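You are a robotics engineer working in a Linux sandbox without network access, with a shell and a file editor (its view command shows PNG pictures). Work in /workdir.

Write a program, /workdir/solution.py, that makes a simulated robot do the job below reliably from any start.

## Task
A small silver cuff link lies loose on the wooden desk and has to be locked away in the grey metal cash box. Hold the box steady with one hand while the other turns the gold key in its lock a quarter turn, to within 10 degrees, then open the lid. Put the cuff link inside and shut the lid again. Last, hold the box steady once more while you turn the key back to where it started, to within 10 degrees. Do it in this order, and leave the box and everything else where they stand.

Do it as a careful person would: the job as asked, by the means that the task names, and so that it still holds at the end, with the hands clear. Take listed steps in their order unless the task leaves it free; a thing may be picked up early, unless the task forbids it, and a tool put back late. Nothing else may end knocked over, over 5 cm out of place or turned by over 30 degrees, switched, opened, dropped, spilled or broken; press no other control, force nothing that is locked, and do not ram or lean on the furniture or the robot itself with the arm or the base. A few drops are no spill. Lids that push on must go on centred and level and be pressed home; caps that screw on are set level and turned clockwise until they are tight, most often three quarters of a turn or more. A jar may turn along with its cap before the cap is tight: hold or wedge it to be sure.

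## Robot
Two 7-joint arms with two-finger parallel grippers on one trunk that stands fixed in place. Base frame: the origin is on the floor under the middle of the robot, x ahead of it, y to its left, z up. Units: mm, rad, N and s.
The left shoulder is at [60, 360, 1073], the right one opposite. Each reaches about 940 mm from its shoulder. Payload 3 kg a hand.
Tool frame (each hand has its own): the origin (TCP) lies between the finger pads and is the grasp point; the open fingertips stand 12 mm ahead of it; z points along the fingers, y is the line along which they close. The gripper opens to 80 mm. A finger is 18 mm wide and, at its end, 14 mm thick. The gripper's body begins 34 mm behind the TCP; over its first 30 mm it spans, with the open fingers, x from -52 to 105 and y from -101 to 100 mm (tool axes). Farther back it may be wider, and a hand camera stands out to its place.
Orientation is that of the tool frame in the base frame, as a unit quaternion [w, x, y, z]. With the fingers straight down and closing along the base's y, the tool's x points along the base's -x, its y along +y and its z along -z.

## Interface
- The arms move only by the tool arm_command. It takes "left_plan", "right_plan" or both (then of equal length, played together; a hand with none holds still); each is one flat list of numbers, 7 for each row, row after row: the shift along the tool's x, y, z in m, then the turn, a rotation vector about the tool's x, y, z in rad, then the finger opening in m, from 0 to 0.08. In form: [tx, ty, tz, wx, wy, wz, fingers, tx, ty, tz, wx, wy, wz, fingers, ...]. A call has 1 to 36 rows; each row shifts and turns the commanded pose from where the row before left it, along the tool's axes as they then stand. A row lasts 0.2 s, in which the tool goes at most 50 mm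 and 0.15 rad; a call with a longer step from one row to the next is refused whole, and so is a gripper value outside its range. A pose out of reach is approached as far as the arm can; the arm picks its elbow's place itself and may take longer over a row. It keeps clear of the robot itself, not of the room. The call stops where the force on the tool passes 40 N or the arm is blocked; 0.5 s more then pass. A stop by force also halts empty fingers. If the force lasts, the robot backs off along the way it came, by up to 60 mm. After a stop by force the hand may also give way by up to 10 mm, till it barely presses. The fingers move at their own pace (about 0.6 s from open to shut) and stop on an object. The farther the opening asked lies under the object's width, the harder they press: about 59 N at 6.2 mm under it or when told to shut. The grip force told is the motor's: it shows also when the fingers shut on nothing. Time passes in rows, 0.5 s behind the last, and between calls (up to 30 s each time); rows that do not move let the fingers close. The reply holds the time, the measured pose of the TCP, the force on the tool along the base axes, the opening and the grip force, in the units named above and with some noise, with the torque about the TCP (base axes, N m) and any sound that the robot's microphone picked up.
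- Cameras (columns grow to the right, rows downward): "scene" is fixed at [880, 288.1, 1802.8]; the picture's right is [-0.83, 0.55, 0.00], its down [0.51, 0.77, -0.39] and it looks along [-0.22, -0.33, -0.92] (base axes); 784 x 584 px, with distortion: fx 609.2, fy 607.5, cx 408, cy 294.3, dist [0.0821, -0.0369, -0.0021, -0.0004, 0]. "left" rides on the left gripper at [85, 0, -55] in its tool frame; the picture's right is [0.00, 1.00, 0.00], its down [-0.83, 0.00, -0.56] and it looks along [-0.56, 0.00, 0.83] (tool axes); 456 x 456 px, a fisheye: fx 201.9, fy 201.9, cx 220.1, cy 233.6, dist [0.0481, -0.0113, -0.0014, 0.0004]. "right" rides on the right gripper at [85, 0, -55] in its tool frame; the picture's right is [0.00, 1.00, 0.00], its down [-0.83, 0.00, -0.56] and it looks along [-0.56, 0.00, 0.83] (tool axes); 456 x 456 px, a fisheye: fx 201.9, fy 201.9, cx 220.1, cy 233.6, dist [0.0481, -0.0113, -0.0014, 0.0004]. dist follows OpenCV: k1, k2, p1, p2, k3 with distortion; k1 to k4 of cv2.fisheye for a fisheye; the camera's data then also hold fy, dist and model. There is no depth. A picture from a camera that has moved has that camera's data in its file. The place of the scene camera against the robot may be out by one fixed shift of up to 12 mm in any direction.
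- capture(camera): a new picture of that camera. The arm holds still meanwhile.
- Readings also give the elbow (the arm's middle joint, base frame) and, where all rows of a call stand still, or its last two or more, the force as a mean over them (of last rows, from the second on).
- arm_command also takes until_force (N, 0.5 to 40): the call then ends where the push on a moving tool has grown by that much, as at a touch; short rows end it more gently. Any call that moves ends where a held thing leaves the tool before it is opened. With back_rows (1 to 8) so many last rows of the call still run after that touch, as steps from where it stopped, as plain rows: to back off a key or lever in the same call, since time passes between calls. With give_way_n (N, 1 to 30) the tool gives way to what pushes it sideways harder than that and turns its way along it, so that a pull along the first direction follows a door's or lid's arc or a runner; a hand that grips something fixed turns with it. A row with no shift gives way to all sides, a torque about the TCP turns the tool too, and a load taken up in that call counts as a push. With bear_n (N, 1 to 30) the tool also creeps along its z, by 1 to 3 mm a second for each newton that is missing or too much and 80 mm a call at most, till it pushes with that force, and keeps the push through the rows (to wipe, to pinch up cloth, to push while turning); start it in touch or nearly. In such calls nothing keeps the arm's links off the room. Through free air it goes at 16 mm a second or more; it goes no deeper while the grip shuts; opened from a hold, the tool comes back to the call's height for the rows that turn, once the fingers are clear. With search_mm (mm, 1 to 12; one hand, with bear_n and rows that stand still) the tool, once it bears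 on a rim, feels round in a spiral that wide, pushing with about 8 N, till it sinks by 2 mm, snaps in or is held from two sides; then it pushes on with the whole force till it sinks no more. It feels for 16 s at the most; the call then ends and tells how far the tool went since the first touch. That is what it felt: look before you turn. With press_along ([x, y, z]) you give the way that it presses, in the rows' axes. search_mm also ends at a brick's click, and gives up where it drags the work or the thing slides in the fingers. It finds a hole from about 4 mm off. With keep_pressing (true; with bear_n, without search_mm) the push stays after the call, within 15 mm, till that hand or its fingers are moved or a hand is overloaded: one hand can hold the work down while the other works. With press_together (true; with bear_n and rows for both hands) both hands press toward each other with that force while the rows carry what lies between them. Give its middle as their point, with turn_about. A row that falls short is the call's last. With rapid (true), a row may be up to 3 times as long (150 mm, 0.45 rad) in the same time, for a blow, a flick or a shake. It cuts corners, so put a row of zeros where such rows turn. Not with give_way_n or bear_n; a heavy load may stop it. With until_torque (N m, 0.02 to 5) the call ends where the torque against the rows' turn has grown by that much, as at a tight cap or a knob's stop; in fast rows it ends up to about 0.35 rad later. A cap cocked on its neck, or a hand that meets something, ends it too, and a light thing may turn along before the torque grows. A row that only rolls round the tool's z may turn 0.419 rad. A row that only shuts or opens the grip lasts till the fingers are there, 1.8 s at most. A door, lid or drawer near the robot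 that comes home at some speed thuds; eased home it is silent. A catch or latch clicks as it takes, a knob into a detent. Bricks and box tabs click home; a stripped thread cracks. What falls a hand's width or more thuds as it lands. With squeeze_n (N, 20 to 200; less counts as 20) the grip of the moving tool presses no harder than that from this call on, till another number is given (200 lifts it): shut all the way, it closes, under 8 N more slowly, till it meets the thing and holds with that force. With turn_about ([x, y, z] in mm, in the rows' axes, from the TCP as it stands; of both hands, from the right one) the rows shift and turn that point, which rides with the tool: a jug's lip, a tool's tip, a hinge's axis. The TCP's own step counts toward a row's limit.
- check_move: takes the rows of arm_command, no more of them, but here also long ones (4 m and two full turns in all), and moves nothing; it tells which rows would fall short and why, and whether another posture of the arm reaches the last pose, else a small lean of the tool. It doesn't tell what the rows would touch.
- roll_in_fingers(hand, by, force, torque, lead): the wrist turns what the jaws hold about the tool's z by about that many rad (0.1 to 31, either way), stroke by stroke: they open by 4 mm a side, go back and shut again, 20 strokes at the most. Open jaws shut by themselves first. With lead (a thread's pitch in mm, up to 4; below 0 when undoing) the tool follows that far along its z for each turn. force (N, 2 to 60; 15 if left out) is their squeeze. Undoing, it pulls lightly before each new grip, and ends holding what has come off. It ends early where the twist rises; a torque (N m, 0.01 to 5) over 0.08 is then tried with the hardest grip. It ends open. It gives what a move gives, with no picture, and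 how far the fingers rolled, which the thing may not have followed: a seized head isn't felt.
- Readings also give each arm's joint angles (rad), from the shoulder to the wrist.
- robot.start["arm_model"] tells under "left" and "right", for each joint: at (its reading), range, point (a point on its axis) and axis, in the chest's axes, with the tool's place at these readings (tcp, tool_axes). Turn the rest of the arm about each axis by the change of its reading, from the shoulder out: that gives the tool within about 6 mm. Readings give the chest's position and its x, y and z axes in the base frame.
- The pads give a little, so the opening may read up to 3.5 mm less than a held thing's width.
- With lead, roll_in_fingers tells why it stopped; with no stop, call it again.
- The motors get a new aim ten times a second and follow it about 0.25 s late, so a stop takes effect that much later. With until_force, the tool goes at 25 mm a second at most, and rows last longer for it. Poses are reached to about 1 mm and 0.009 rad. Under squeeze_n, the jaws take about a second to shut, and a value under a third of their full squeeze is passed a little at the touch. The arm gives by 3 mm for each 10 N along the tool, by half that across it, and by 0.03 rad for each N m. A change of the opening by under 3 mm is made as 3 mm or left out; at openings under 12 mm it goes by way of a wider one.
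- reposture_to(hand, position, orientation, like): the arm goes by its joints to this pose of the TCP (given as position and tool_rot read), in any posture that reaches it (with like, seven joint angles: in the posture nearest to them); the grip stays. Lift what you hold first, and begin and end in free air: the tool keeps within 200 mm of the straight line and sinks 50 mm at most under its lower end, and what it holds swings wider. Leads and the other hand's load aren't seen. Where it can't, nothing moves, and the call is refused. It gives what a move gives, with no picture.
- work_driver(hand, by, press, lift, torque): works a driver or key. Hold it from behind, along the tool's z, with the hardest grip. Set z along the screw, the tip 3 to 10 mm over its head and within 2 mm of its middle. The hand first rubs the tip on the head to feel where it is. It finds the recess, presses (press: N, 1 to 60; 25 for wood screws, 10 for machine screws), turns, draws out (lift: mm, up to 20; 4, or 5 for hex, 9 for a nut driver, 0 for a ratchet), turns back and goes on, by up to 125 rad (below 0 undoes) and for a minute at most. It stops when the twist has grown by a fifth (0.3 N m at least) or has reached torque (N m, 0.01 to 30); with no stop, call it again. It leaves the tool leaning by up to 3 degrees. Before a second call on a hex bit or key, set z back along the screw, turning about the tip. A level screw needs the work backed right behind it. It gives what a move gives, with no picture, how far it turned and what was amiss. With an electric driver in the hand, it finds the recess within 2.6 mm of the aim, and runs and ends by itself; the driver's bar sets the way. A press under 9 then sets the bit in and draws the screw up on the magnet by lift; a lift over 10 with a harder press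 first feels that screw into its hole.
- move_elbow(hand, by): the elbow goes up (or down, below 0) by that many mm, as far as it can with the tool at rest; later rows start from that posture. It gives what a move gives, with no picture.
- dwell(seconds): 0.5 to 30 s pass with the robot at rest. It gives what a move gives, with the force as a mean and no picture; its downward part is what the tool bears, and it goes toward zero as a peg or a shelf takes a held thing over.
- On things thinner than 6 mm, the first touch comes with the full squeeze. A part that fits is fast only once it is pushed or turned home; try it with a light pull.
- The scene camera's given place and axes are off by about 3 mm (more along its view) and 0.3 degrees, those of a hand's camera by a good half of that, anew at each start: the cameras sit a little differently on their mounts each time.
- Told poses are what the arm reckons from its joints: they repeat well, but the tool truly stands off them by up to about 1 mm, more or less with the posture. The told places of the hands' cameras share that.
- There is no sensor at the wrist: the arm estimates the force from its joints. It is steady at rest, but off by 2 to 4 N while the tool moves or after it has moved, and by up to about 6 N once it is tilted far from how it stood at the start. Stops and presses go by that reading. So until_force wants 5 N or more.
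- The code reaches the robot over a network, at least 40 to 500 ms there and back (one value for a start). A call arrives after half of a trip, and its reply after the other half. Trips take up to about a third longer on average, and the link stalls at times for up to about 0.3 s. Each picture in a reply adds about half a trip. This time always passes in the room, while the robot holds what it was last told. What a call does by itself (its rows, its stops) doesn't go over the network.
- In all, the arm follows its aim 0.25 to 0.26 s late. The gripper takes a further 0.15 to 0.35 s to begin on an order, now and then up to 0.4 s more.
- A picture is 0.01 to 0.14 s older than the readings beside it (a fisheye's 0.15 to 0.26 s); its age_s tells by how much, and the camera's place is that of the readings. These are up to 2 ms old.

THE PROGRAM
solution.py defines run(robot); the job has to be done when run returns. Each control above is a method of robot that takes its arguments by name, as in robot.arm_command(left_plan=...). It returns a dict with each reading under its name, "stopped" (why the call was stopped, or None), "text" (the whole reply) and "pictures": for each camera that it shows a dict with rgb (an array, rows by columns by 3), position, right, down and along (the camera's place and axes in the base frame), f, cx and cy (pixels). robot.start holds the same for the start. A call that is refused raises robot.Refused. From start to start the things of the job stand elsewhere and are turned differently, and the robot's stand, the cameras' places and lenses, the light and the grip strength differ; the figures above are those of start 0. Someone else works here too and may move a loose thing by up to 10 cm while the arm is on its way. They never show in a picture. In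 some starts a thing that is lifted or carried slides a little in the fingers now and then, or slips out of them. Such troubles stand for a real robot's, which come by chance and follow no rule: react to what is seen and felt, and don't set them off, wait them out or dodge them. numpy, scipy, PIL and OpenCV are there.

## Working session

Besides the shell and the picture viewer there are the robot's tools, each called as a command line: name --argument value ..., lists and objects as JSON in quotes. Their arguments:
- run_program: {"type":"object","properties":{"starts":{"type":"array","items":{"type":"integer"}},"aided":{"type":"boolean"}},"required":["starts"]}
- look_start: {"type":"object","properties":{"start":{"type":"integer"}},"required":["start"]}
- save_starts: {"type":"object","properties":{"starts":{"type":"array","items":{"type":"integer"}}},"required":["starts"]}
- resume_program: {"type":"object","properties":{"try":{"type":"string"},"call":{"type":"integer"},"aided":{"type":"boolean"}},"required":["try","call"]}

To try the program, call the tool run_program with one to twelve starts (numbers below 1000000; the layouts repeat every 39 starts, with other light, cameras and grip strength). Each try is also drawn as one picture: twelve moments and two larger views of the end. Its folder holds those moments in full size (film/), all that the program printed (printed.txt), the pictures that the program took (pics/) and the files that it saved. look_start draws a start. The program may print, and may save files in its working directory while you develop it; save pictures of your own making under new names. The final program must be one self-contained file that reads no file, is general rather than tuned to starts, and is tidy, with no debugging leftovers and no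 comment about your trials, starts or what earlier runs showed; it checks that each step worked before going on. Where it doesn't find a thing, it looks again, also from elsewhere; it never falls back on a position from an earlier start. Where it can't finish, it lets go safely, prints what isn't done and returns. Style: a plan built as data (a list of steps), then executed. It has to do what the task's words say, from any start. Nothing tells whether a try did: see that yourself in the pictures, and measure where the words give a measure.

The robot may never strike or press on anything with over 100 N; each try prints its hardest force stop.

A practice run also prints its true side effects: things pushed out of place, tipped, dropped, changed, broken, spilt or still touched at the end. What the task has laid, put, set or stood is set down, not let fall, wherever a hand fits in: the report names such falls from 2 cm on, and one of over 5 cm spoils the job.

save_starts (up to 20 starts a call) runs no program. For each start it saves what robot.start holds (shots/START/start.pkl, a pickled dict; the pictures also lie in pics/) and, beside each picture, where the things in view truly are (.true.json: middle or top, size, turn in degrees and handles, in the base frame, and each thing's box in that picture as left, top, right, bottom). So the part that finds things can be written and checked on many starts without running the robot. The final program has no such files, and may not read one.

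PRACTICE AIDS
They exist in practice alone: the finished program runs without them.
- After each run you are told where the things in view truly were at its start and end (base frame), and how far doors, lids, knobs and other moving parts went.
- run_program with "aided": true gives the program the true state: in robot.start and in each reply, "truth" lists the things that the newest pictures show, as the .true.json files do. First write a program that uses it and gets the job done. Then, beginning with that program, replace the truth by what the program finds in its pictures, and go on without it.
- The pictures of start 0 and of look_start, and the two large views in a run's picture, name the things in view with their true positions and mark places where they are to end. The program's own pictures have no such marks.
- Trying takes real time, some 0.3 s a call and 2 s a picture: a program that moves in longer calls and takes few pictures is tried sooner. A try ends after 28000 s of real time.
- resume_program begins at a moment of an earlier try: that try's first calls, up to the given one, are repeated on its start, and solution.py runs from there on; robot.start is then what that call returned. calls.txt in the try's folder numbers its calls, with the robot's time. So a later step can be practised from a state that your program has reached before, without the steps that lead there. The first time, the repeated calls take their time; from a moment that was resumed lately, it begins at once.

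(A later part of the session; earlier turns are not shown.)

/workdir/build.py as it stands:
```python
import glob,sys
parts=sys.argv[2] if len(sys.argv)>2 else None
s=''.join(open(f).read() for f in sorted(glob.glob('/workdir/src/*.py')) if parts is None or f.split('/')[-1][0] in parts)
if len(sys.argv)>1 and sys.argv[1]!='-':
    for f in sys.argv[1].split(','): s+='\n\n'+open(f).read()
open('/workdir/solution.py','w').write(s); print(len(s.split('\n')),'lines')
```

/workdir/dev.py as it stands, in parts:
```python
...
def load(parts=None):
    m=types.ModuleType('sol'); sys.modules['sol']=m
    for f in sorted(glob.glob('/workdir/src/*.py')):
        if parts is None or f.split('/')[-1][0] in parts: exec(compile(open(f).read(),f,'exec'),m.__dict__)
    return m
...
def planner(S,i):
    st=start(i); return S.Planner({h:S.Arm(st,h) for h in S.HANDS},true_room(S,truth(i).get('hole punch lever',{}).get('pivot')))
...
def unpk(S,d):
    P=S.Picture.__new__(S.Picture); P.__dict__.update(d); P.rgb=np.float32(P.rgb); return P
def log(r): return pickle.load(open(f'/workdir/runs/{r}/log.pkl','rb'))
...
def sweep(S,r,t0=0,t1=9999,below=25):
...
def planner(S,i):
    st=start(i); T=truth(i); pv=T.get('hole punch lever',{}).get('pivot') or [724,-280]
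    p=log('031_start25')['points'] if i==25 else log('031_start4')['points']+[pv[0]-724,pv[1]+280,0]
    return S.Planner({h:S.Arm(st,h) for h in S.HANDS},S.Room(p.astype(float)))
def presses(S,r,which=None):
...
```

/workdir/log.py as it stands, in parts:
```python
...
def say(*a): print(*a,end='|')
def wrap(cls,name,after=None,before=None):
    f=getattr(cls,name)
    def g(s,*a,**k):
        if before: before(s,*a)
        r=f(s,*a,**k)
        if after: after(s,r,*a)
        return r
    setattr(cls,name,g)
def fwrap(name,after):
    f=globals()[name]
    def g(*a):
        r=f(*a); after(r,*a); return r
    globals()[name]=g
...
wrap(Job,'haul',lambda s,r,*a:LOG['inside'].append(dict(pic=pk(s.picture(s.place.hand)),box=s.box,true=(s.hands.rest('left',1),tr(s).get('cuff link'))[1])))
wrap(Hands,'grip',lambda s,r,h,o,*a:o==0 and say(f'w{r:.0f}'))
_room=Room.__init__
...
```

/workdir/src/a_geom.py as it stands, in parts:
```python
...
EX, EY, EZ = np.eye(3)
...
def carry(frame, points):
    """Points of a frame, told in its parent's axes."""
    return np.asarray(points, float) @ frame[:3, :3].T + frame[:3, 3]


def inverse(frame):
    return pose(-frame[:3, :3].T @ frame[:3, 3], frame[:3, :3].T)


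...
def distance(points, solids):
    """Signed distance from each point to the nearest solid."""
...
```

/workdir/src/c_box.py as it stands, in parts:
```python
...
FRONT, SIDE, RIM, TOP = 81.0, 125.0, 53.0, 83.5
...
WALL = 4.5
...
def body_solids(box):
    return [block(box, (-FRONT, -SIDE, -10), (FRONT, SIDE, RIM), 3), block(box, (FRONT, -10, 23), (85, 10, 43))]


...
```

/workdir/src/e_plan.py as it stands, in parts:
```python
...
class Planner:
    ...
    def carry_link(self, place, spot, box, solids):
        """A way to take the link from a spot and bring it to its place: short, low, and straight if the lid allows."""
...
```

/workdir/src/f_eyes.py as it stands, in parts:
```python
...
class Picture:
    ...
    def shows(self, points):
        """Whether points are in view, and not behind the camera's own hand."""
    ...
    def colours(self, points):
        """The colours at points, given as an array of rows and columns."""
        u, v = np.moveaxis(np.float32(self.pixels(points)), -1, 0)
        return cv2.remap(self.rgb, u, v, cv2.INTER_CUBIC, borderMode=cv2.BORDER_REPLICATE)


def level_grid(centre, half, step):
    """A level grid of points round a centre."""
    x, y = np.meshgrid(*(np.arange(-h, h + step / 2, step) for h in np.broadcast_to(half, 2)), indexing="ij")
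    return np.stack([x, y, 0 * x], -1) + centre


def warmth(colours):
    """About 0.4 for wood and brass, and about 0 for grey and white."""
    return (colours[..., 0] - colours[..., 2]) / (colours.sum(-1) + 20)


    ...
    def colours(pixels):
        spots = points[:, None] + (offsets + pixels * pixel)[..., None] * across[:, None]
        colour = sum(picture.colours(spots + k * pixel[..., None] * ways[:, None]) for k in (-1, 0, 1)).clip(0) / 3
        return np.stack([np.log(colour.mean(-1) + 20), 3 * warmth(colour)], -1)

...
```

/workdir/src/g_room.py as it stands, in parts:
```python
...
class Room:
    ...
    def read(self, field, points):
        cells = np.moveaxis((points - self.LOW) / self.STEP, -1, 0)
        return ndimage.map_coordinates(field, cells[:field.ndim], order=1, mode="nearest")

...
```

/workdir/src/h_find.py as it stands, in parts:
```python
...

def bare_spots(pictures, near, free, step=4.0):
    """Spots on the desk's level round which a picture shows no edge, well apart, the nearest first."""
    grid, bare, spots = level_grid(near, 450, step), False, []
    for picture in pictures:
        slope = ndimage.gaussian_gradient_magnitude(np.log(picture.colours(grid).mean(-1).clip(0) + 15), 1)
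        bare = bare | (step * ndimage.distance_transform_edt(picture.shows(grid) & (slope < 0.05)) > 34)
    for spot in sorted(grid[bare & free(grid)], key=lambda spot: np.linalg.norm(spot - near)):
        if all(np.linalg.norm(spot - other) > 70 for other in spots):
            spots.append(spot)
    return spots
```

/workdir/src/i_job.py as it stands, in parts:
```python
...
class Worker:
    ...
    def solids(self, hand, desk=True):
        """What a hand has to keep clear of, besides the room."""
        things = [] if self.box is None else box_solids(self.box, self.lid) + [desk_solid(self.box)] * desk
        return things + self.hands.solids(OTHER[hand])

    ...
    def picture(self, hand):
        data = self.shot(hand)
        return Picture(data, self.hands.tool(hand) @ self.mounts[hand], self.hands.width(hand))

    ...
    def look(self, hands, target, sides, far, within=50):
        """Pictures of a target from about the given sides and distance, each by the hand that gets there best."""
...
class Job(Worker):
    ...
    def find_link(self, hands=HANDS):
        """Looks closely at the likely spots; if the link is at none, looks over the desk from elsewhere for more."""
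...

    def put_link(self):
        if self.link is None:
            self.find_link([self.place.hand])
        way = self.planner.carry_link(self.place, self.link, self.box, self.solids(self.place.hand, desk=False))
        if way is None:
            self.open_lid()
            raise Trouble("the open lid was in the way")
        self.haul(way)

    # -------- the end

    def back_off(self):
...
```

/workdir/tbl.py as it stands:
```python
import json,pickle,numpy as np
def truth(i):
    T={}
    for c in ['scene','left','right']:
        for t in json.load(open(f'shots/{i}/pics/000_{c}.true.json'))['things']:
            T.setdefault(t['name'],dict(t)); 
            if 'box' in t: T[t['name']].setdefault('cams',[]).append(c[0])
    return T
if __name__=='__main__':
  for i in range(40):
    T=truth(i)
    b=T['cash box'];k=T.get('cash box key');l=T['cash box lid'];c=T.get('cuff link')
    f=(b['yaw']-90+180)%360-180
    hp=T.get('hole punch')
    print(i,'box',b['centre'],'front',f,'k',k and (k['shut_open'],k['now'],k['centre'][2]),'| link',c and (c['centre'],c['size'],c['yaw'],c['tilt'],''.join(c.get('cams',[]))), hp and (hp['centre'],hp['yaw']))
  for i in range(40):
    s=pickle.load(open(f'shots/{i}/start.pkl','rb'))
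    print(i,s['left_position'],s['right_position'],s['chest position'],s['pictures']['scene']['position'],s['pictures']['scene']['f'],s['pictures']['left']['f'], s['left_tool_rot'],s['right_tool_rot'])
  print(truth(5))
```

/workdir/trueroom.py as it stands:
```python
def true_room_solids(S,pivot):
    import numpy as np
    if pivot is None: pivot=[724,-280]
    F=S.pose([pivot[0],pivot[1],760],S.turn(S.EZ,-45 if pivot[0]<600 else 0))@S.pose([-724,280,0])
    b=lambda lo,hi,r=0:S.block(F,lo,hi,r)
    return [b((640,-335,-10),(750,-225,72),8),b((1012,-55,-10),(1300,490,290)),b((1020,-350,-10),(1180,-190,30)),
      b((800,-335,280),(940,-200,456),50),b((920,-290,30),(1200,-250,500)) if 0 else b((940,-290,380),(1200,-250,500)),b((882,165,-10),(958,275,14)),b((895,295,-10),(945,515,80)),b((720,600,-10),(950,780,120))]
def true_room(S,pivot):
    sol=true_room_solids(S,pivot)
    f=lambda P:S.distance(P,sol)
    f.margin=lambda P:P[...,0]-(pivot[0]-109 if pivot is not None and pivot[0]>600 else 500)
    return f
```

View /workdir/v/inside.png

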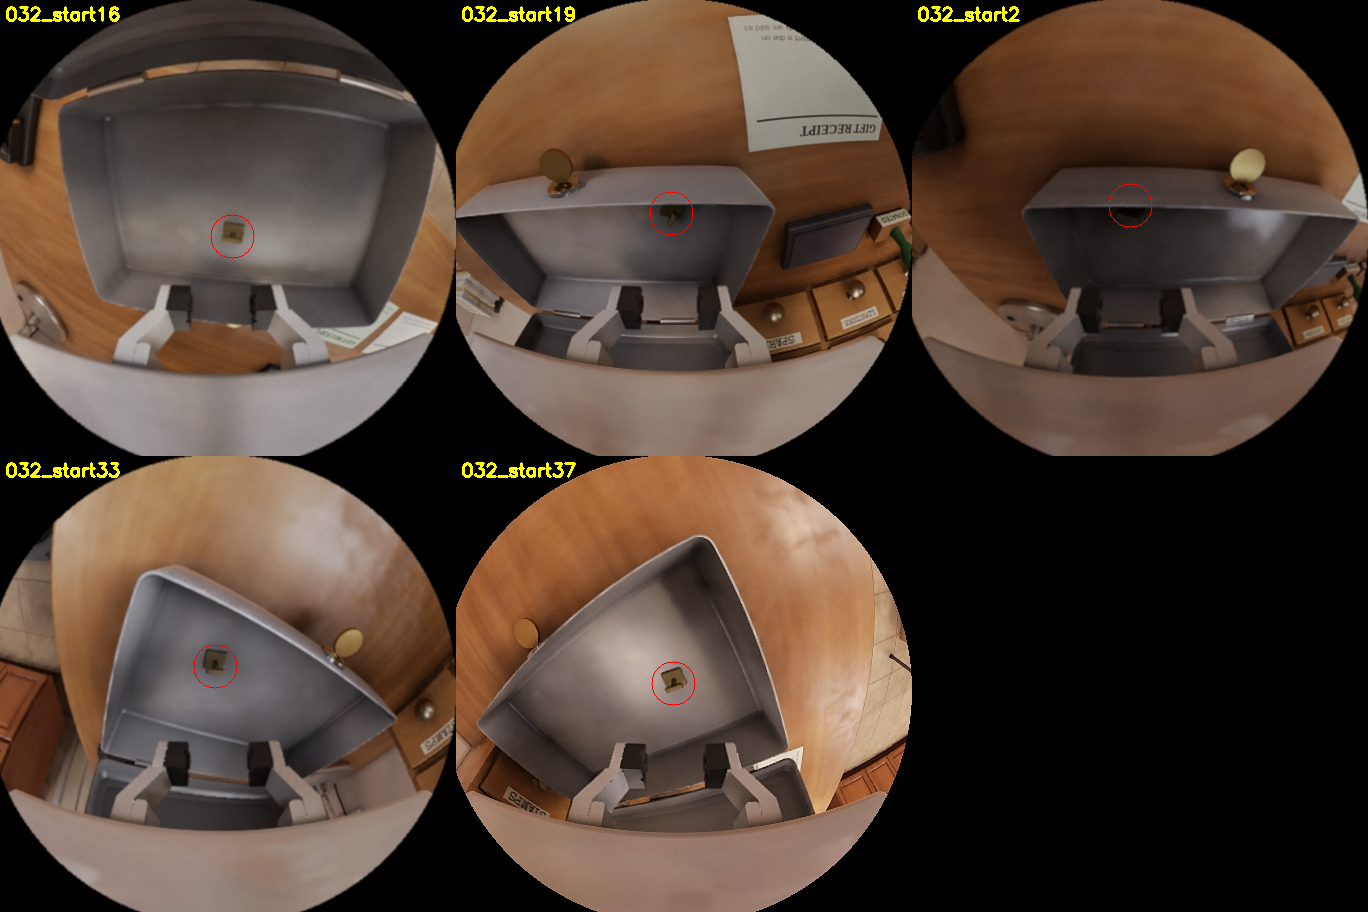

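```bash
cd /workdir; python3 - <<'EOF'
p='/workdir/src/h_find.py'; s=open(p).read()
s=s.replace('''def bare_spots(''','''def link_inside(picture, box, step=2.0):
    """Whether a patch that is warmer than the grey round it shows on the floor of the open box."""
    floor = level_grid((0, 0, WALL + 4), (FRONT - 9, SIDE - 9), step)
    eye = carry(inverse(box), picture.position)
    at_rim = floor + (eye - floor) * (RIM - WALL - 4) / (eye[2] - WALL - 4)
    seen = picture.shows(carry(box, floor)) & (np.abs(at_rim[..., :2]) < [FRONT - 7, SIDE - 7]).all(-1)
    tint = cv2.GaussianBlur(warmth(picture.colours(carry(box, floor)).clip(0)), (0, 0), 2.5 / step)
    return (seen * ndimage.white_tophat(np.where(seen, tint, np.median(tint)), int(36 / step))).max()


def bare_spots(''')
open(p,'w').write(s)
EOF
cat > t_in.py <<'EOF'
from dev import *
import os
S=load()
for r in sorted(os.listdir('runs')):
    if not r.startswith(tuple(sys.argv[1:])): continue
    L=log(r)
    print(r,'in',[round(float(S.link_inside(unpk(S,e['pic']),e['box'])),3) for e in L.get('inside',[])],'empty',[round(float(S.link_inside(unpk(S,e['pics'][0]),e['box'])),3) for e in L['lids'] if e['lid']>50])
EOF
python3 t_in.py 031 032
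```

```text
031_start13 in [] empty [0.072]
031_start25 in [] empty [0.037]
031_start32 in [] empty [0.02]
031_start4 in [] empty [0.041]
031_start8 in [] empty [0.077]
032_start16 in [0.181] empty [0.018]
032_start19 in [0.106] empty [0.051]
032_start2 in [0.074] empty [0.021]
032_start3 in [] empty []
032_start33 in [0.153] empty [0.016]
032_start37 in [0.2] empty [0.013]
```

```bash
cd /workdir; cat > t_tmp3.py <<'EOF'
from dev import *
import cv2
S=load(); ims=[]
for r in ('031_start13','031_start8','032_start19','031_start4'):
    e=[e for e in log(r)['lids'] if e['lid']>50][0]; P=unpk(S,e['pics'][0]); box=e['box']
    floor=S.level_grid((0,0,8.5),(72,116),1.0); eye=S.carry(S.inverse(box),P.position)
    at=floor+(eye-floor)*(44.5)/(eye[2]-8.5); seen=P.shows(S.carry(box,floor))&(np.abs(at[...,:2])<[74,118]).all(-1)
    c=P.colours(S.carry(box,floor)); ims.append(np.vstack([c,c*seen[...,None]]))
cv2.imwrite('v/a.png',np.uint8(np.hstack(ims).clip(0,255))[...,::-1])
EOF
python3 t_tmp3.py
```

```text
(no output)
```

View /workdir/v/a.png

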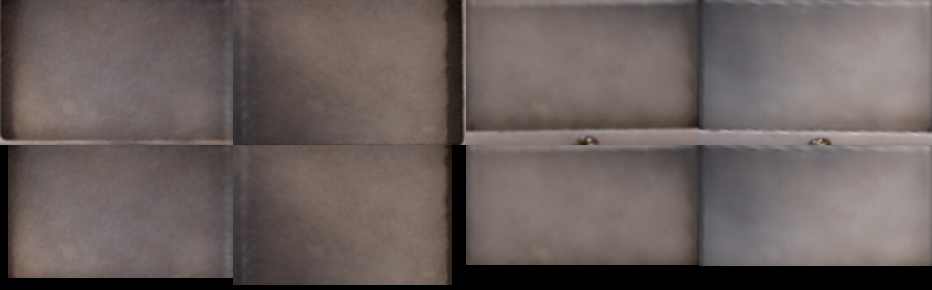

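```bash
cd /workdir; python3 - <<'EOF'
p='/workdir/src/h_find.py'; s=open(p).read()
a=s.index("    tint = cv2.GaussianBlur(warmth("); b=s.index("def bare_spots(")
s=s[:a]+'''    tint = seen * warmth(picture.colours(carry(box, floor)).clip(0))
    patch, around = (ndimage.gaussian_filter(tint, size) / (ndimage.gaussian_filter(1.0 * seen, size) + 0.02)
                     for size in (3 / step, 14 / step))
    return (patch - around)[seen].max(initial=0)


'''+s[b:]
open(p,'w').write(s)
EOF
python3 t_in.py 031 032
```

```text
031_start13 in [] empty [0.027]
031_start25 in [] empty [0.022]
031_start32 in [] empty [0.014]
031_start4 in [] empty [0.02]
031_start8 in [] empty [0.039]
032_start16 in [0.138] empty [0.013]
032_start19 in [0.079] empty [0.021]
032_start2 in [0.038] empty [0.019]
032_start3 in [] empty []
032_start33 in [0.11] empty [0.011]
032_start37 in [0.146] empty [0.009]
```

```bash
cd /workdir; python3 - <<'EOF'
p='/workdir/src/h_find.py'; s=open(p).read()
s=s.replace("    return (patch - around)[seen].max(initial=0)\n","    return (patch - around)[seen].max(initial=0) > 0.06\n")
open(p,'w').write(s)
p='/workdir/src/i_job.py'; s=open(p).read()
s=s.replace('''    def put_link(self):
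        if self.link is None:
            self.find_link([self.place.hand])
        way = self.planner.carry_link(self.place, self.link, self.box, self.solids(self.place.hand, desk=False))
''','''    def put_link(self):
        """If the link got away near the box, it is looked for inside as well as on the desk."""
        hand = self.place.hand
        if self.link is None and (distance(self.guesses, body_solids(self.box)) < 80).any():
            pictures = self.look([hand], carry(self.box, (0, 0, RIM + 8)), [EZ + self.box[:3, 0] / 5], 210, 30)
            if any(link_inside(picture, self.box) for picture in pictures):
                return
        if self.link is None:
            self.find_link([hand])
        way = self.planner.carry_link(self.place, self.link, self.box, self.solids(hand, desk=False))
''')
open(p,'w').write(s)
p='/workdir/log.py'; s=open(p).read()
s=s.replace("wrap(Hands,'grip'","fwrap('link_inside',lambda r,*a:say(f'in{int(r)}'))\nwrap(Hands,'grip'")
open(p,'w').write(s)
EOF
python3 build.py log.py
```

```text
1767 lines
```

run_program --starts '[3,12,31,9,6,18]' --aided true

```text
start 3: the program ran to its end; ended at 1985 s after 1339 calls; force stops 0; side effects: none; picture: runs/033_start3/film.png
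truly, at the start (base frame, mm): cash box middle [809.0, -27.0, 786.0], turned 19.0 degrees; cash box key middle [841.0, -119.0, 793.0], turned to 0.0 degrees (shut 0.0, open 90.0); cash box lid middle [810.0, -29.0, 836.0], turned to -0.0 degrees (shut 0.0, open 105.0); cuff link middle [636.0, 118.0, 768.0], turned -138.0 degrees; hole punch lever middle [685.0, -280.0, 818.0], turned to -0.0 degrees (shut 0.0, open 16.0); hole punch middle [695.0, -280.0, 779.0], turned -90.0 degrees
truly, at the end (base frame, mm): cash box middle [811.0, -24.0, 787.0], turned 22.0 degrees; cash box key middle [847.0, -115.0, 793.0], turned to 0.0 degrees (shut 0.0, open 90.0); cash box lid middle [812.0, -26.0, 836.0], turned to -0.0 degrees (shut 0.0, open 105.0); cuff link middle [748.0, -44.0, 772.0], turned 158.0 degrees; hole punch lever middle [685.0, -280.0, 818.0], turned to -0.0 degrees (shut 0.0, open 16.0)
truly, parts that move: cash box key turns from 0 (shut) to 90 (open) degrees: 0 at the start, 0 to 90 on the way, 0 at the end; cash box lid turns from 0 (shut) to 105 (open) degrees: -0 at the start, -0 to 105 on the way, -0 at the end; hole punch lever turns from 0 (shut) to 16 (open) degrees: -0 at the start, -0 to -0 on the way, -0 at the end; top drawer slides from 0 (shut) to 315 (open) mm: 0 at the start, 0 to 0 on the way, 0 at the end; old cards drawer slides from 0 (shut) to 150 (open) mm: 0 at the start, 0 to 0 on the way, 0 at the end; spare drawer slides from 0 (shut) to 150 (open) mm: 0 at the start, 0 to 0 on the way, 0 at the end; thread drawer slides from 0 (shut) to 150 (open) mm: 0 at the start, 0 to 0 on the way, 0 at the end; blocks drawer slides from 0 (shut) to 150 (open) mm: 0 at the start, 0 to 0 on the way, 0 at the end
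L5 44@-5,1 14|L5 45@-4,-3 13|L3 21@1,-1|L3 24@1,-0|L3 2@266,185 2|kNone/0 s0.27|k5/0|h|rE143=44|k46/46|rE178=79|k72/90|rE182=82|k81/90|h|rB213=101|k83/90|rP-30>-15=98|w19|k83/90|rP-30>-15=98|w19|k83/90|rP-30>-20=93|w19|k84/90|[640s]|rH105 r|w8|lid105/105.0(3,2,1)|top264|L1 13@5,-2|w18|w8|lid0/-0.0|[764s]|k85/90|h|rE145=65|k86/90|rE151=71|k87/89|rE152=71|k84/87|rE149=69|k86/86|rE151=71|k85/85|rE150=70|k84/84|rE149=69|k84/84|rE149=69|k83/83|rE148=67|k84/82|rE149=68|k83/82|rE148=68|k83/82|rE148=68|k80/79|rE145=65|k76/73|rP-15>-25=66|w21|k73/70|Trying to turn the key back: the key does not turn far enough
h|rP-15>-25=63|w21|k63/61|rP-20>-30=53|w21|k57/55|rP-20>-30=47|w21|k57/46|rP-20>-30=47|w20|k43/35|rP-20>-30=33|w8|k0/0|[1985s]|The cuff link is locked away.

start 12: the program ran to its end; ended at 1679 s after 963 calls; force stops 1, the hardest at 40 N; side effects: none; picture: runs/033_start12/film.png
truly, at the start (base frame, mm): cash box middle [841.0, 75.0, 786.0], turned -4.0 degrees; cash box key middle [835.0, -22.0, 793.0], turned to 0.0 degrees (shut 0.0, open 90.0); cash box lid middle [841.0, 73.0, 836.0], turned to -0.0 degrees (shut 0.0, open 105.0); cuff link middle [624.0, 204.0, 768.0], turned 157.0 degrees; hole punch lever middle [685.0, -230.0, 818.0], turned to -0.0 degrees (shut 0.0, open 16.0); hole punch middle [695.0, -230.0, 779.0], turned -90.0 degrees
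truly, at the end (base frame, mm): cash box middle [840.0, 81.0, 787.0], turned -1.0 degrees; cash box key middle [838.0, -17.0, 793.0], turned to 0.0 degrees (shut 0.0, open 90.0); cash box lid middle [840.0, 78.0, 836.0], turned to -0.0 degrees (shut 0.0, open 105.0); hole punch lever middle [685.0, -230.0, 818.0], turned to -0.0 degrees (shut 0.0, open 16.0)
truly, parts that move: cash box key turns from 0 (shut) to 90 (open) degrees: 0 at the start, 0 to 90 on the way, 0 at the end; cash box lid turns from 0 (shut) to 105 (open) degrees: -0 at the start, -0 to 105 on the way, -0 at the end; hole punch lever turns from 0 (shut) to 16 (open) degrees: -0 at the start, -0 to -0 on the way, -0 at the end; slides drawer slides from 0 (shut) to 150 (open) mm: 0 at the start, 0 to 0 on the way, 0 at the end; blocks drawer slides from 0 (shut) to 150 (open) mm: 0 at the start, 0 to 0 on the way, 0 at the end; stamps drawer slides from 0 (shut) to 150 (open) mm: 0 at the start, 0 to 0 on the way, 0 at the end; top drawer slides from 0 (shut) to 315 (open) mm: 0 at the start, 0 to 0 on the way, 0 at the end; thread drawer slides from 0 (shut) to 150 (open) mm: 0 at the start, 0 to 0 on the way, 0 at the end
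L5 47@-3,-1 14|L5 27@-1,-1 13|L3 44@1,-2 2|k1/0|h|rB126=27|k31/31|h|rE151=51|k35/36 s0.43|h|rE143=44|k44/45|rE149=50|k50/52|h|rE179=80|k82/81|h|rP-25>-10=97|w21|k83/90 s0.39|rP-25>-10=98|w20|k89/90 s0.41|[725s]|lH105 l|w8|lid105/105.0(3,2,-0)|top94|L1 35@-1,-4|w17|w8|lid0/-0.0|[858s]|k86/90|h|rE146=66|k90/88 s0.40(-3,1,-1)|h|rE156=76|k83/88 s0.41|rE152=72|k88/87 s0.41|rB130=57|k90/86 s0.42|h|rE155=75|k87/85|rE152=72|k88/84|rE153=72|k75/84|h|rP-5>-25=55|w21|k69/66|rP-5>-25=49|w20|k44/45 s0.40|rP-10>-25=29|w5|k6/0|[1679s]|The cuff link is locked away.

start 31: the program ran to its end; ended at 775 s after 471 calls; force stops 0; side effects: none; picture: runs/033_start31/film.png
truly, at the start (base frame, mm): cash box middle [718.0, 48.0, 786.0], turned 15.0 degrees; cash box key middle [743.0, -46.0, 793.0], turned to 0.0 degrees (shut 0.0, open 90.0); cash box lid middle [719.0, 46.0, 836.0], turned to -0.0 degrees (shut 0.0, open 105.0); cuff link middle [703.0, 518.0, 768.0], turned -97.0 degrees; hole punch lever middle [685.0, -230.0, 818.0], turned to -0.0 degrees (shut 0.0, open 16.0); hole punch middle [695.0, -230.0, 779.0], turned -90.0 degrees
truly, at the end (base frame, mm): cash box middle [720.0, 48.0, 787.0], turned 15.0 degrees; cash box key middle [745.0, -46.0, 793.0], turned to 0.0 degrees (shut 0.0, open 90.0); cash box lid middle [720.0, 46.0, 836.0], turned to -0.0 degrees (shut 0.0, open 105.0); hole punch lever middle [685.0, -230.0, 818.0], turned to -0.0 degrees (shut 0.0, open 16.0)
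truly, parts that move: cash box key turns from 0 (shut) to 90 (open) degrees: 0 at the start, 0 to 90 on the way, 0 at the end; cash box lid turns from 0 (shut) to 105 (open) degrees: -0 at the start, -0 to 105 on the way, -0 at the end; hole punch lever turns from 0 (shut) to 16 (open) degrees: -0 at the start, -0 to -0 on the way, -0 at the end; adding machine plus key slides from 0 (shut) to 4 (open) mm: -0 at the start, -0 to -0 on the way, -0 at the end; adding machine minus key slides from 0 (shut) to 4 (open) mm: -0 at the start, -0 to -0 on the way, -0 at the end; adding machine times key slides from 0 (shut) to 4 (open) mm: -0 at the start, -0 to -0 on the way, -0 at the end; adding machine clear key slides from 0 (shut) to 4 (open) mm: -0 at the start, -0 to -0 on the way, -0 at the end; adding machine three key slides from 0 (shut) to 4 (open) mm: -0 at the start, -0 to -0 on the way, -0 at the end
L5 40@-8,-5 17|L5 12@271,-90 10|L3 46@-5,-0 2|kNone/0 s0.21|k0/0|h|rP10>10=10|w2|k11/10|rB131=32|k36/37|h|rE161=62|k67/67|rE192=92|k90/90|[393s]|lH105 l|w8|lid105/105.0(3,-0,0)|top264|L1 18@-7,-8|w16|Trying to put the cuff link in the box: the cuff link has slipped from the fingers
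L3 45@-4,-1|top264|L1 37@-6,-7|w16|w8|lid0/-0.0|[563s]|k89/90|h|rE137=57|k90/90|rP15>-10=65|w21|k65/65|rP10>-15=40|w2|k0/0|[775s]|The cuff link is locked away.

start 9: the program ran to its end; ended at 665 s after 442 calls; force stops 0; side effects: none; picture: runs/033_start9/film.png
truly, at the start (base frame, mm): cash box middle [831.0, 55.0, 787.0], turned -41.0 degrees; cash box key middle [767.0, -18.0, 793.0], turned to 0.0 degrees (shut 0.0, open 90.0); cash box lid middle [829.0, 53.0, 837.0], turned to -0.0 degrees (shut 0.0, open 105.0); cuff link middle [699.0, 382.0, 768.0], turned -171.0 degrees; hole punch lever middle [685.0, -230.0, 818.0], turned to -0.0 degrees (shut 0.0, open 16.0); hole punch middle [695.0, -230.0, 779.0], turned -90.0 degrees
truly, at the end (base frame, mm): cash box middle [830.0, 55.0, 787.0], turned -41.0 degrees; cash box key middle [766.0, -19.0, 793.0], turned to 90.0 degrees (shut 0.0, open 90.0); cash box lid middle [829.0, 53.0, 837.0], turned to -0.0 degrees (shut 0.0, open 105.0); cuff link middle [699.0, 382.0, 768.0], turned -171.0 degrees; hole punch lever middle [685.0, -230.0, 818.0], turned to -0.0 degrees (shut 0.0, open 16.0)
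truly, parts that move: cash box key turns from 0 (shut) to 90 (open) degrees: 0 at the start, 0 to 90 on the way, 90 at the end; cash box lid turns from 0 (shut) to 105 (open) degrees: -0 at the start, -0 to -0 on the way, -0 at the end; hole punch lever turns from 0 (shut) to 16 (open) degrees: -0 at the start, -0 to -0 on the way, -0 at the end; adding machine plus key slides from 0 (shut) to 4 (open) mm: -0 at the start, -0 to -0 on the way, -0 at the end; adding machine minus key slides from 0 (shut) to 4 (open) mm: -0 at the start, -0 to -0 on the way, -0 at the end; adding machine times key slides from 0 (shut) to 4 (open) mm: -0 at the start, -0 to -0 on the way, -0 at the end; adding machine clear key slides from 0 (shut) to 4 (open) mm: -0 at the start, -0 to -0 on the way, -0 at the end; adding machine three key slides from 0 (shut) to 4 (open) mm: -0 at the start, -0 to -0 on the way, -0 at the end
L5 44@-5,-5 14|L5 23@-4,-14 11|L3 25@-1,-1 3|L3 29@-1,-1|k0/0|h|rP25>25=25|w2|k24/25(-3,0,-0)|h|rB144=45|k33/31(-3,1,-0)|h|rE158=58|k43/45|rE168=69|k53/55|rE178=79|k74/75|h|rE194=95|k74/76|h|rP-30>-10=94|w21|k89/90|[665s]|Trying to open the lid: the arms do not reach the lid, the cuff link and the inside of the box in turn
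Trying to open the lid: the arms do not reach the lid, the cuff link and the inside of the box in turn
Trying to open the lid: the arms do not reach the lid, the cuff link and the inside of the box in turn
[665s]|Not done: open the lid; put the cuff link in the box; shut the lid; find the key again; turn the key back; clear the hands

start 6: the program ran to its end; ended at 563 s after 349 calls; force stops 0; side effects: none; picture: runs/033_start6/film.png
truly, at the start (base frame, mm): cash box middle [723.0, 58.0, 786.0], turned 3.0 degrees; cash box key middle [728.0, -40.0, 793.0], turned to 0.0 degrees (shut 0.0, open 90.0); cash box lid middle [723.0, 56.0, 836.0], turned to -0.0 degrees (shut 0.0, open 105.0); cuff link middle [697.0, 232.0, 768.0], turned -27.0 degrees; hole punch lever middle [685.0, -230.0, 818.0], turned to -0.0 degrees (shut 0.0, open 16.0); hole punch middle [695.0, -230.0, 779.0], turned -90.0 degrees; gift receipt card middle [760.0, 250.0, 760.0], turned -93.0 degrees; invoice card middle [760.0, 395.0, 760.0], turned -86.0 degrees
truly, at the end (base frame, mm): cash box middle [723.0, 60.0, 787.0], turned 3.0 degrees; cash box key middle [729.0, -37.0, 793.0], turned to 0.0 degrees (shut 0.0, open 90.0); cash box lid middle [723.0, 58.0, 836.0], turned to -0.0 degrees (shut 0.0, open 105.0); hole punch lever middle [682.0, -237.0, 818.0], turned to -0.0 degrees (shut 0.0, open 16.0)
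truly, parts that move: cash box key turns from 0 (shut) to 90 (open) degrees: 0 at the start, 0 to 87.5 on the way, 0 at the end; cash box lid turns from 0 (shut) to 105 (open) degrees: -0 at the start, -0 to 105 on the way, -0 at the end; hole punch lever turns from 0 (shut) to 16 (open) degrees: -0 at the start, -0 to -0 on the way, -0 at the end; old cards drawer slides from 0 (shut) to 150 (open) mm: 0 at the start, 0 to 0 on the way, 0 at the end; spare drawer slides from 0 (shut) to 150 (open) mm: 0 at the start, 0 to 0 on the way, 0 at the end; pins drawer slides from 0 (shut) to 150 (open) mm: 0 at the start, 0 to 0 on the way, 0 at the end; thread drawer slides from 0 (shut) to 150 (open) mm: 0 at the start, 0 to 0 on the way, 0 at the end; lipsticks drawer slides from 0 (shut) to 150 (open) mm: 0 at the start, 0 to 0 on the way, 0 at the end
L5 43@-8,-5 10|L5 9@250,161 9|L3 36@-1,-2 4|k0/0|h|rP20>25=25|w2|k24/24|rE156=56|k59/58|h|rE184=84|k90/88|[292s]|lH105 l|top75|L1 37@0,-0|w17|L3 56@-2,0 2|w8|lid105/105.0(3,1,0)|top264|L1 35@-3,-4|w16|w8|lid0/-0.0|[468s]|k84/88|h|rP25>-10=49|w19|k3/0|[564s]|The cuff link is locked away.

start 18: the program ran to its end; ended at 564 s after 348 calls; force stops 0; side effects: none; picture: runs/033_start18/film.png
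truly, at the start (base frame, mm): cash box middle [895.0, -44.0, 786.0], turned -162.0 degrees; cash box key middle [865.0, 49.0, 793.0], turned to 0.0 degrees (shut 0.0, open 90.0); cash box lid middle [894.0, -42.0, 836.0], turned to -0.0 degrees (shut 0.0, open 105.0); cuff link middle [695.0, 121.0, 768.0], turned -44.0 degrees; hole punch lever middle [735.0, -280.0, 818.0], turned to -0.0 degrees (shut 0.0, open 16.0); hole punch middle [745.0, -280.0, 779.0], turned -90.0 degrees
truly, at the end (base frame, mm): cash box middle [895.0, -45.0, 786.0], turned -163.0 degrees; cash box key middle [867.0, 48.0, 793.0], turned to 0.0 degrees (shut 0.0, open 90.0); cash box lid middle [895.0, -43.0, 836.0], turned to -0.0 degrees (shut 0.0, open 105.0)
truly, parts that move: cash box key turns from 0 (shut) to 90 (open) degrees: 0 at the start, 0 to 87.1 on the way, 0 at the end; cash box lid turns from 0 (shut) to 105 (open) degrees: -0 at the start, -0 to 105 on the way, -0 at the end; hole punch lever turns from 0 (shut) to 16 (open) degrees: -0 at the start, -0 to -0 on the way, -0 at the end; top drawer slides from 0 (shut) to 315 (open) mm: 0 at the start, 0 to 0 on the way, 0 at the end; slides drawer slides from 0 (shut) to 150 (open) mm: 0 at the start, 0 to 0 on the way, 0 at the end; blocks drawer slides from 0 (shut) to 150 (open) mm: 0 at the start, 0 to 0 on the way, 0 at the end; thread drawer slides from 0 (shut) to 150 (open) mm: 0 at the start, 0 to 0 on the way, 0 at the end; old cards drawer slides from 0 (shut) to 150 (open) mm: 0 at the start, 0 to 0 on the way, 0 at the end
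L5 53@-5,1 12|L5 30@-8,-6 15|L3 47@-0,-1|k0/0|h|lP5>20=20|w2|k18/20|lB138=39|k48/52|h|lE180=79|k89/87|[321s]|rH105 r|w8|lid105/105.0|top94|L1 36@7,1|w18|w8|lid0/-0.0|[447s]|k86/87|h|lP25>0=61|w2|k0/0|[564s]|The cuff link is locked away.
```

```bash
cd /workdir; python3 -c "
from dev import *
S=load()
last=None
for n,e in enumerate(log('033_start6')['trace'],1):
    T={t['name']:t for t in e.get('truth',[])}; b=T.get('hole punch lever')
    if b is None: continue
    p=np.array(b['centre'])
    if last is not None and np.abs(p-last).max()>=1: print(n,ln,e.get('t'),e['who'],e['hand'],p)
    last=p; ln=n
sweep(S,'033_start6',below=20)
print('stop12'); [print(n,e['who'],e['hand'],e['stopped'][:60],np.round(e['left_contact_force']),np.round(e['right_contact_force'])) for n,e in enumerate(log('033_start12')['trace'],1) if e.get('stopped') and 'limit' in e['stopped']]
for r in ('033_start3','033_start12','033_start9'):
    print(r); presses(S,r)
"
```

```text
327 326 529.6 ['move', 'go', 'pinch', 'turn_key'] right [ 682. -237.  818.]
89 131 r ['travel', 'look'] gap 17 ball6 17 at [ 760. -181. 1042.] off 0.04 [0.1 1.2 0.2 0.8 0.5 1.4 1.4] [2. 0. 1.]
90 132 r ['travel', 'look'] gap 17 ball6 17 at [ 759. -179. 1043.] off 0.04 [0.1 1.  0.3 1.1 0.6 1.1 0.7] [2. 0. 2.]
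91 134 r ['travel', 'look'] gap 17 ball11 17 at [ 791. -234. 1039.] off 0.01 [ 0.1  0.9  0.3  1.4  0.7  0.8 -0.2] [0. 1. 0.]
92 136 r ['travel', 'look'] gap 16 ball11 25 at [ 761. -245. 1047.] off 0.03 [ 0.   0.7  0.3  1.7  0.8  0.5 -1.1] [ 1. -0.  0.]
93 137 r ['travel', 'look'] gap 18 ball10 69 at [ 695. -235. 1060.] off 0.01 [ 0.   0.7  0.3  1.7  0.9  0.5 -1. ] [ 2. -0.  0.]
318 514 r ['travel', 'turn_key'] gap 16 ball11 18 at [ 770. -208. 1048.] off 0.01 [ 0.   0.9  0.3  1.4  0.5  1.2 -1.5] [ 2. -0.  0.]
319 516 r ['travel', 'turn_key'] gap 13 ball11 18 at [ 788. -208. 1038.] off 0.01 [ 0.1  1.2  0.3  0.9  0.4  1.4 -1.4] [-1.  2.  1.]
321 518 r ['go', 'turn_key'] gap 4 ball6 33 at [ 746. -139. 1054.] off 0.00 [ 0.1  1.2  0.3  0.9  0.4  1.3 -1.4] [-1.  1.  0.]
322 520 r ['go', 'turn_key'] gap 9 ball11 57 at [ 827. -181.  985.] off 0.00 [ 0.1  1.2  0.3  0.9  0.4  1.3 -1.4] [0. 2. 1.]
325 526 r ['pinch', 'attempt'] gap 8 ball8 57 at [ 717. -124.  911.] off 0.00 [ 0.1  0.9  0.4  1.6  0.6  0.5 -1.9] [-5.  0.  5.]
326 528 r ['grip', 'turn_key'] gap 11 ball8 57 at [ 717. -124.  911.] off 0.00 [ 0.1  0.9  0.4  1.6  0.5  0.5 -1.8] [ 1.  0. -0.]
327 530 r ['go', 'turn_key'] gap 1 ball8 59 at [ 719. -122.  911.] off 0.00 [-0.   0.8  0.4  1.7  0.6  0.5 -1.9] [ 3.  0. -0.]
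329 534 r ['travel', 'look'] gap 3 ball10 66 at [ 697. -233. 1061.] off 0.02 [ 0.   0.7  0.3  1.7  0.9  0.5 -0.9] [-1. -1.  0.]
stop12
327 ['move', 'nudge', 'press', 'turn_key'] right stopped in row 1 (right hand): the force on the tool passed  [1. 2. 4.] [-1.  1.  4.]
033_start3
0 p [-3, 27, -20] hold [-3, -15, -31] at [-27.  -1.] slip 0,0,0.0 key 0>46
1 p [-1, 14, -35] hold [-4, -11, -28] at [-27.  -1.] slip 0,0,0.0 key 46>90
2 p [-3, 5, -17] hold [-3, -9, -32] at [-27.  -1.] slip -0,-1,0.0 key 90>90
3 p [-1, -12, -33] hold [-2, 1, -29] at [ 24. -17.] slip 0,0,0.0 key 90>90
4 P [1, 12, -2] hold [-2, -3, -18] at [ 22. -18.] slip -1,0,0.0 key 90>90
5 P [2, 10, -1] hold [0, -3, -17] at [ 22. -19.] slip 0,1,1.0 key 90>90
6 P [0, 12, -1] hold [-1, -3, -17] at [ 21. -20.] slip 0,1,0.0 key 90>90
7 p [-8, 13, -33] hold [-1, -8, -32] at [-27.   0.] slip 0,0,0.0 key 90>90
8 p [-3, 9, -33] hold [-3, -8, -30] at [-27.  -0.] slip -1,0,0.0 key 90>89
9 p [-4, 8, -32] hold [-3, -7, -31] at [-26.  -0.] slip 0,0,0.0 key 89>87
10 p [-2, 10, -33] hold [-3, -8, -30] at [-26.  -0.] slip 0,0,0.0 key 87>86
11 p [-4, 7, -34] hold [-2, -7, -32] at [-26.  -0.] slip 0,0,0.0 key 86>85
12 p [-5, 11, -33] hold [-3, -8, -30] at [-26.  -0.] slip 0,0,0.0 key 85>84
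13 p [-4, 12, -32] hold [-3, -8, -31] at [-27.  -0.] slip 0,0,0.0 key 84>84
14 p [-3, 13, -34] hold [-3, -8, -32] at [-27.  -0.] slip 0,0,0.0 key 84>83
15 p [-4, 12, -33] hold [0, -5, -33] at [-27.  -1.] slip 0,0,0.0 key 83>82
16 p [-3, 10, -32] hold [-3, -8, -31] at [-27.  -1.] slip 0,0,0.0 key 82>82
17 p [-4, 13, -33] hold [-3, -8, -30] at [-27.  -1.] slip 0,0,0.0 key 82>82
18 p [-5, 11, -33] hold [-3, -8, -30] at [-27.  -1.] slip 0,0,0.0 key 82>79
19 p [-5, 11, -32] hold [-3, -8, -30] at [-27.  -1.] slip -0,-1,0.0 key 79>73
20 P [3, 7, -2] hold [-3, -4, -21] at [-26.   0.] slip 0,1,0.0 key 73>70
21 P [-1, 3, 1] hold [-4, -3, -20] at [ 25. -19.] slip 0,0,0.0 key 70>61
22 P [-2, 2, -1] hold [-2, -3, -20] at [ 25. -19.] slip 0,0,0.0 key 61>55
23 P [-1, 3, 1] hold [-3, -5, -20] at [ 24. -19.] slip 0,0,0.0 key 55>46
24 P [2, 5, 0] hold [-2, -4, -20] at [ 24. -19.] slip 0,0,0.0 key 46>35
25 P [-2, 5, -3] hold [0, -3, -20] at [ 24. -18.] slip -1,1,1.0 key 35>0
033_start12
0 p [-4, 30, -21] hold [-1, -13, -28] at [ 24. -40.] slip 0,0,0.0 key 0>31
1 p [-11, 25, -22] hold [3, -12, -30] at [-1. -0.] slip 0,0,0.0 key 31>36
2 p [-4, 25, -22] hold [-1, -15, -28] at [-26. -42.] slip -1,-0,1.0 key 36>45
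3 p [0, 23, -23] hold [-1, -15, -28] at [-26. -42.] slip 0,0,-0.0 key 45>52
4 p [-2, 10, -32] hold [-1, -5, -28] at [ -2. -60.] slip 0,0,-0.0 key 52>81
5 P [1, 2, 2] hold [-3, -1, -17] at [ 23. -40.] slip -1,-0,-0.0 key 81>90
6 P [-3, 5, 0] hold [-2, -2, -18] at [ 24. -40.] slip -0,1,-0.0 key 90>90
7 p [-6, 14, -33] hold [1, -8, -28] at [  1. -39.] slip 0,0,1.0 key 90>88
8 p [-8, 6, -32] hold [-1, -6, -28] at [ 22. -38.] slip 0,0,0.0 key 88>88
9 p [-7, 10, -30] hold [-1, -7, -26] at [ 22. -38.] slip 0,0,0.0 key 88>87
10 p [4, 22, -28] hold [-5, -9, -25] at [ 21. -38.] slip 0,0,0.0 key 87>86
11 p [-6, 8, -34] hold [0, -3, -28] at [ -3. -39.] slip 0,0,0.0 key 86>85
12 p [-7, 9, -34] hold [0, -4, -27] at [ -3. -39.] slip -1,-0,0.0 key 85>84
13 p [-5, 8, -34] hold [1, -4, -28] at [ -2. -39.] slip 0,0,0.0 key 84>84
14 P [2, 6, 1] hold [0, -2, -17] at [ 24. -39.] slip -0,1,0.0 key 84>66
15 P [-4, 7, -3] hold [-1, -2, -17] at [ 24. -39.] slip -0,1,0.0 key 66>45
16 P [3, -6, 1] hold [0, 1, -19] at [ 23. -40.] slip 0,0,0.0 key 45>0
033_start9
0 P [6, 1, -1] hold [-1, 0, -19] at [ 23. -59.] slip 0,0,0.0 key 0>25
1 p [-5, 27, -23] hold [4, -13, -29] at [ 22. -40.] slip 0,0,0.0 key 25>31
2 p [-4, 17, -27] hold [3, -8, -29] at [ -4. -80.] slip 0,0,0.0 key 31>45
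3 p [-4, 14, -30] hold [4, -4, -30] at [ -4. -80.] slip 1,-1,0.0 key 45>55
4 p [-8, 10, -31] hold [4, -3, -29] at [ -4. -79.] slip 0,0,0.0 key 55>75
5 p [-6, 1, -36] hold [4, 1, -31] at [ -3. -38.] slip 0,0,0.0 key 75>76
6 P [-4, 0, 1] hold [3, 2, -18] at [ -2. -79.] slip 0,0,0.0 key 76>90
```

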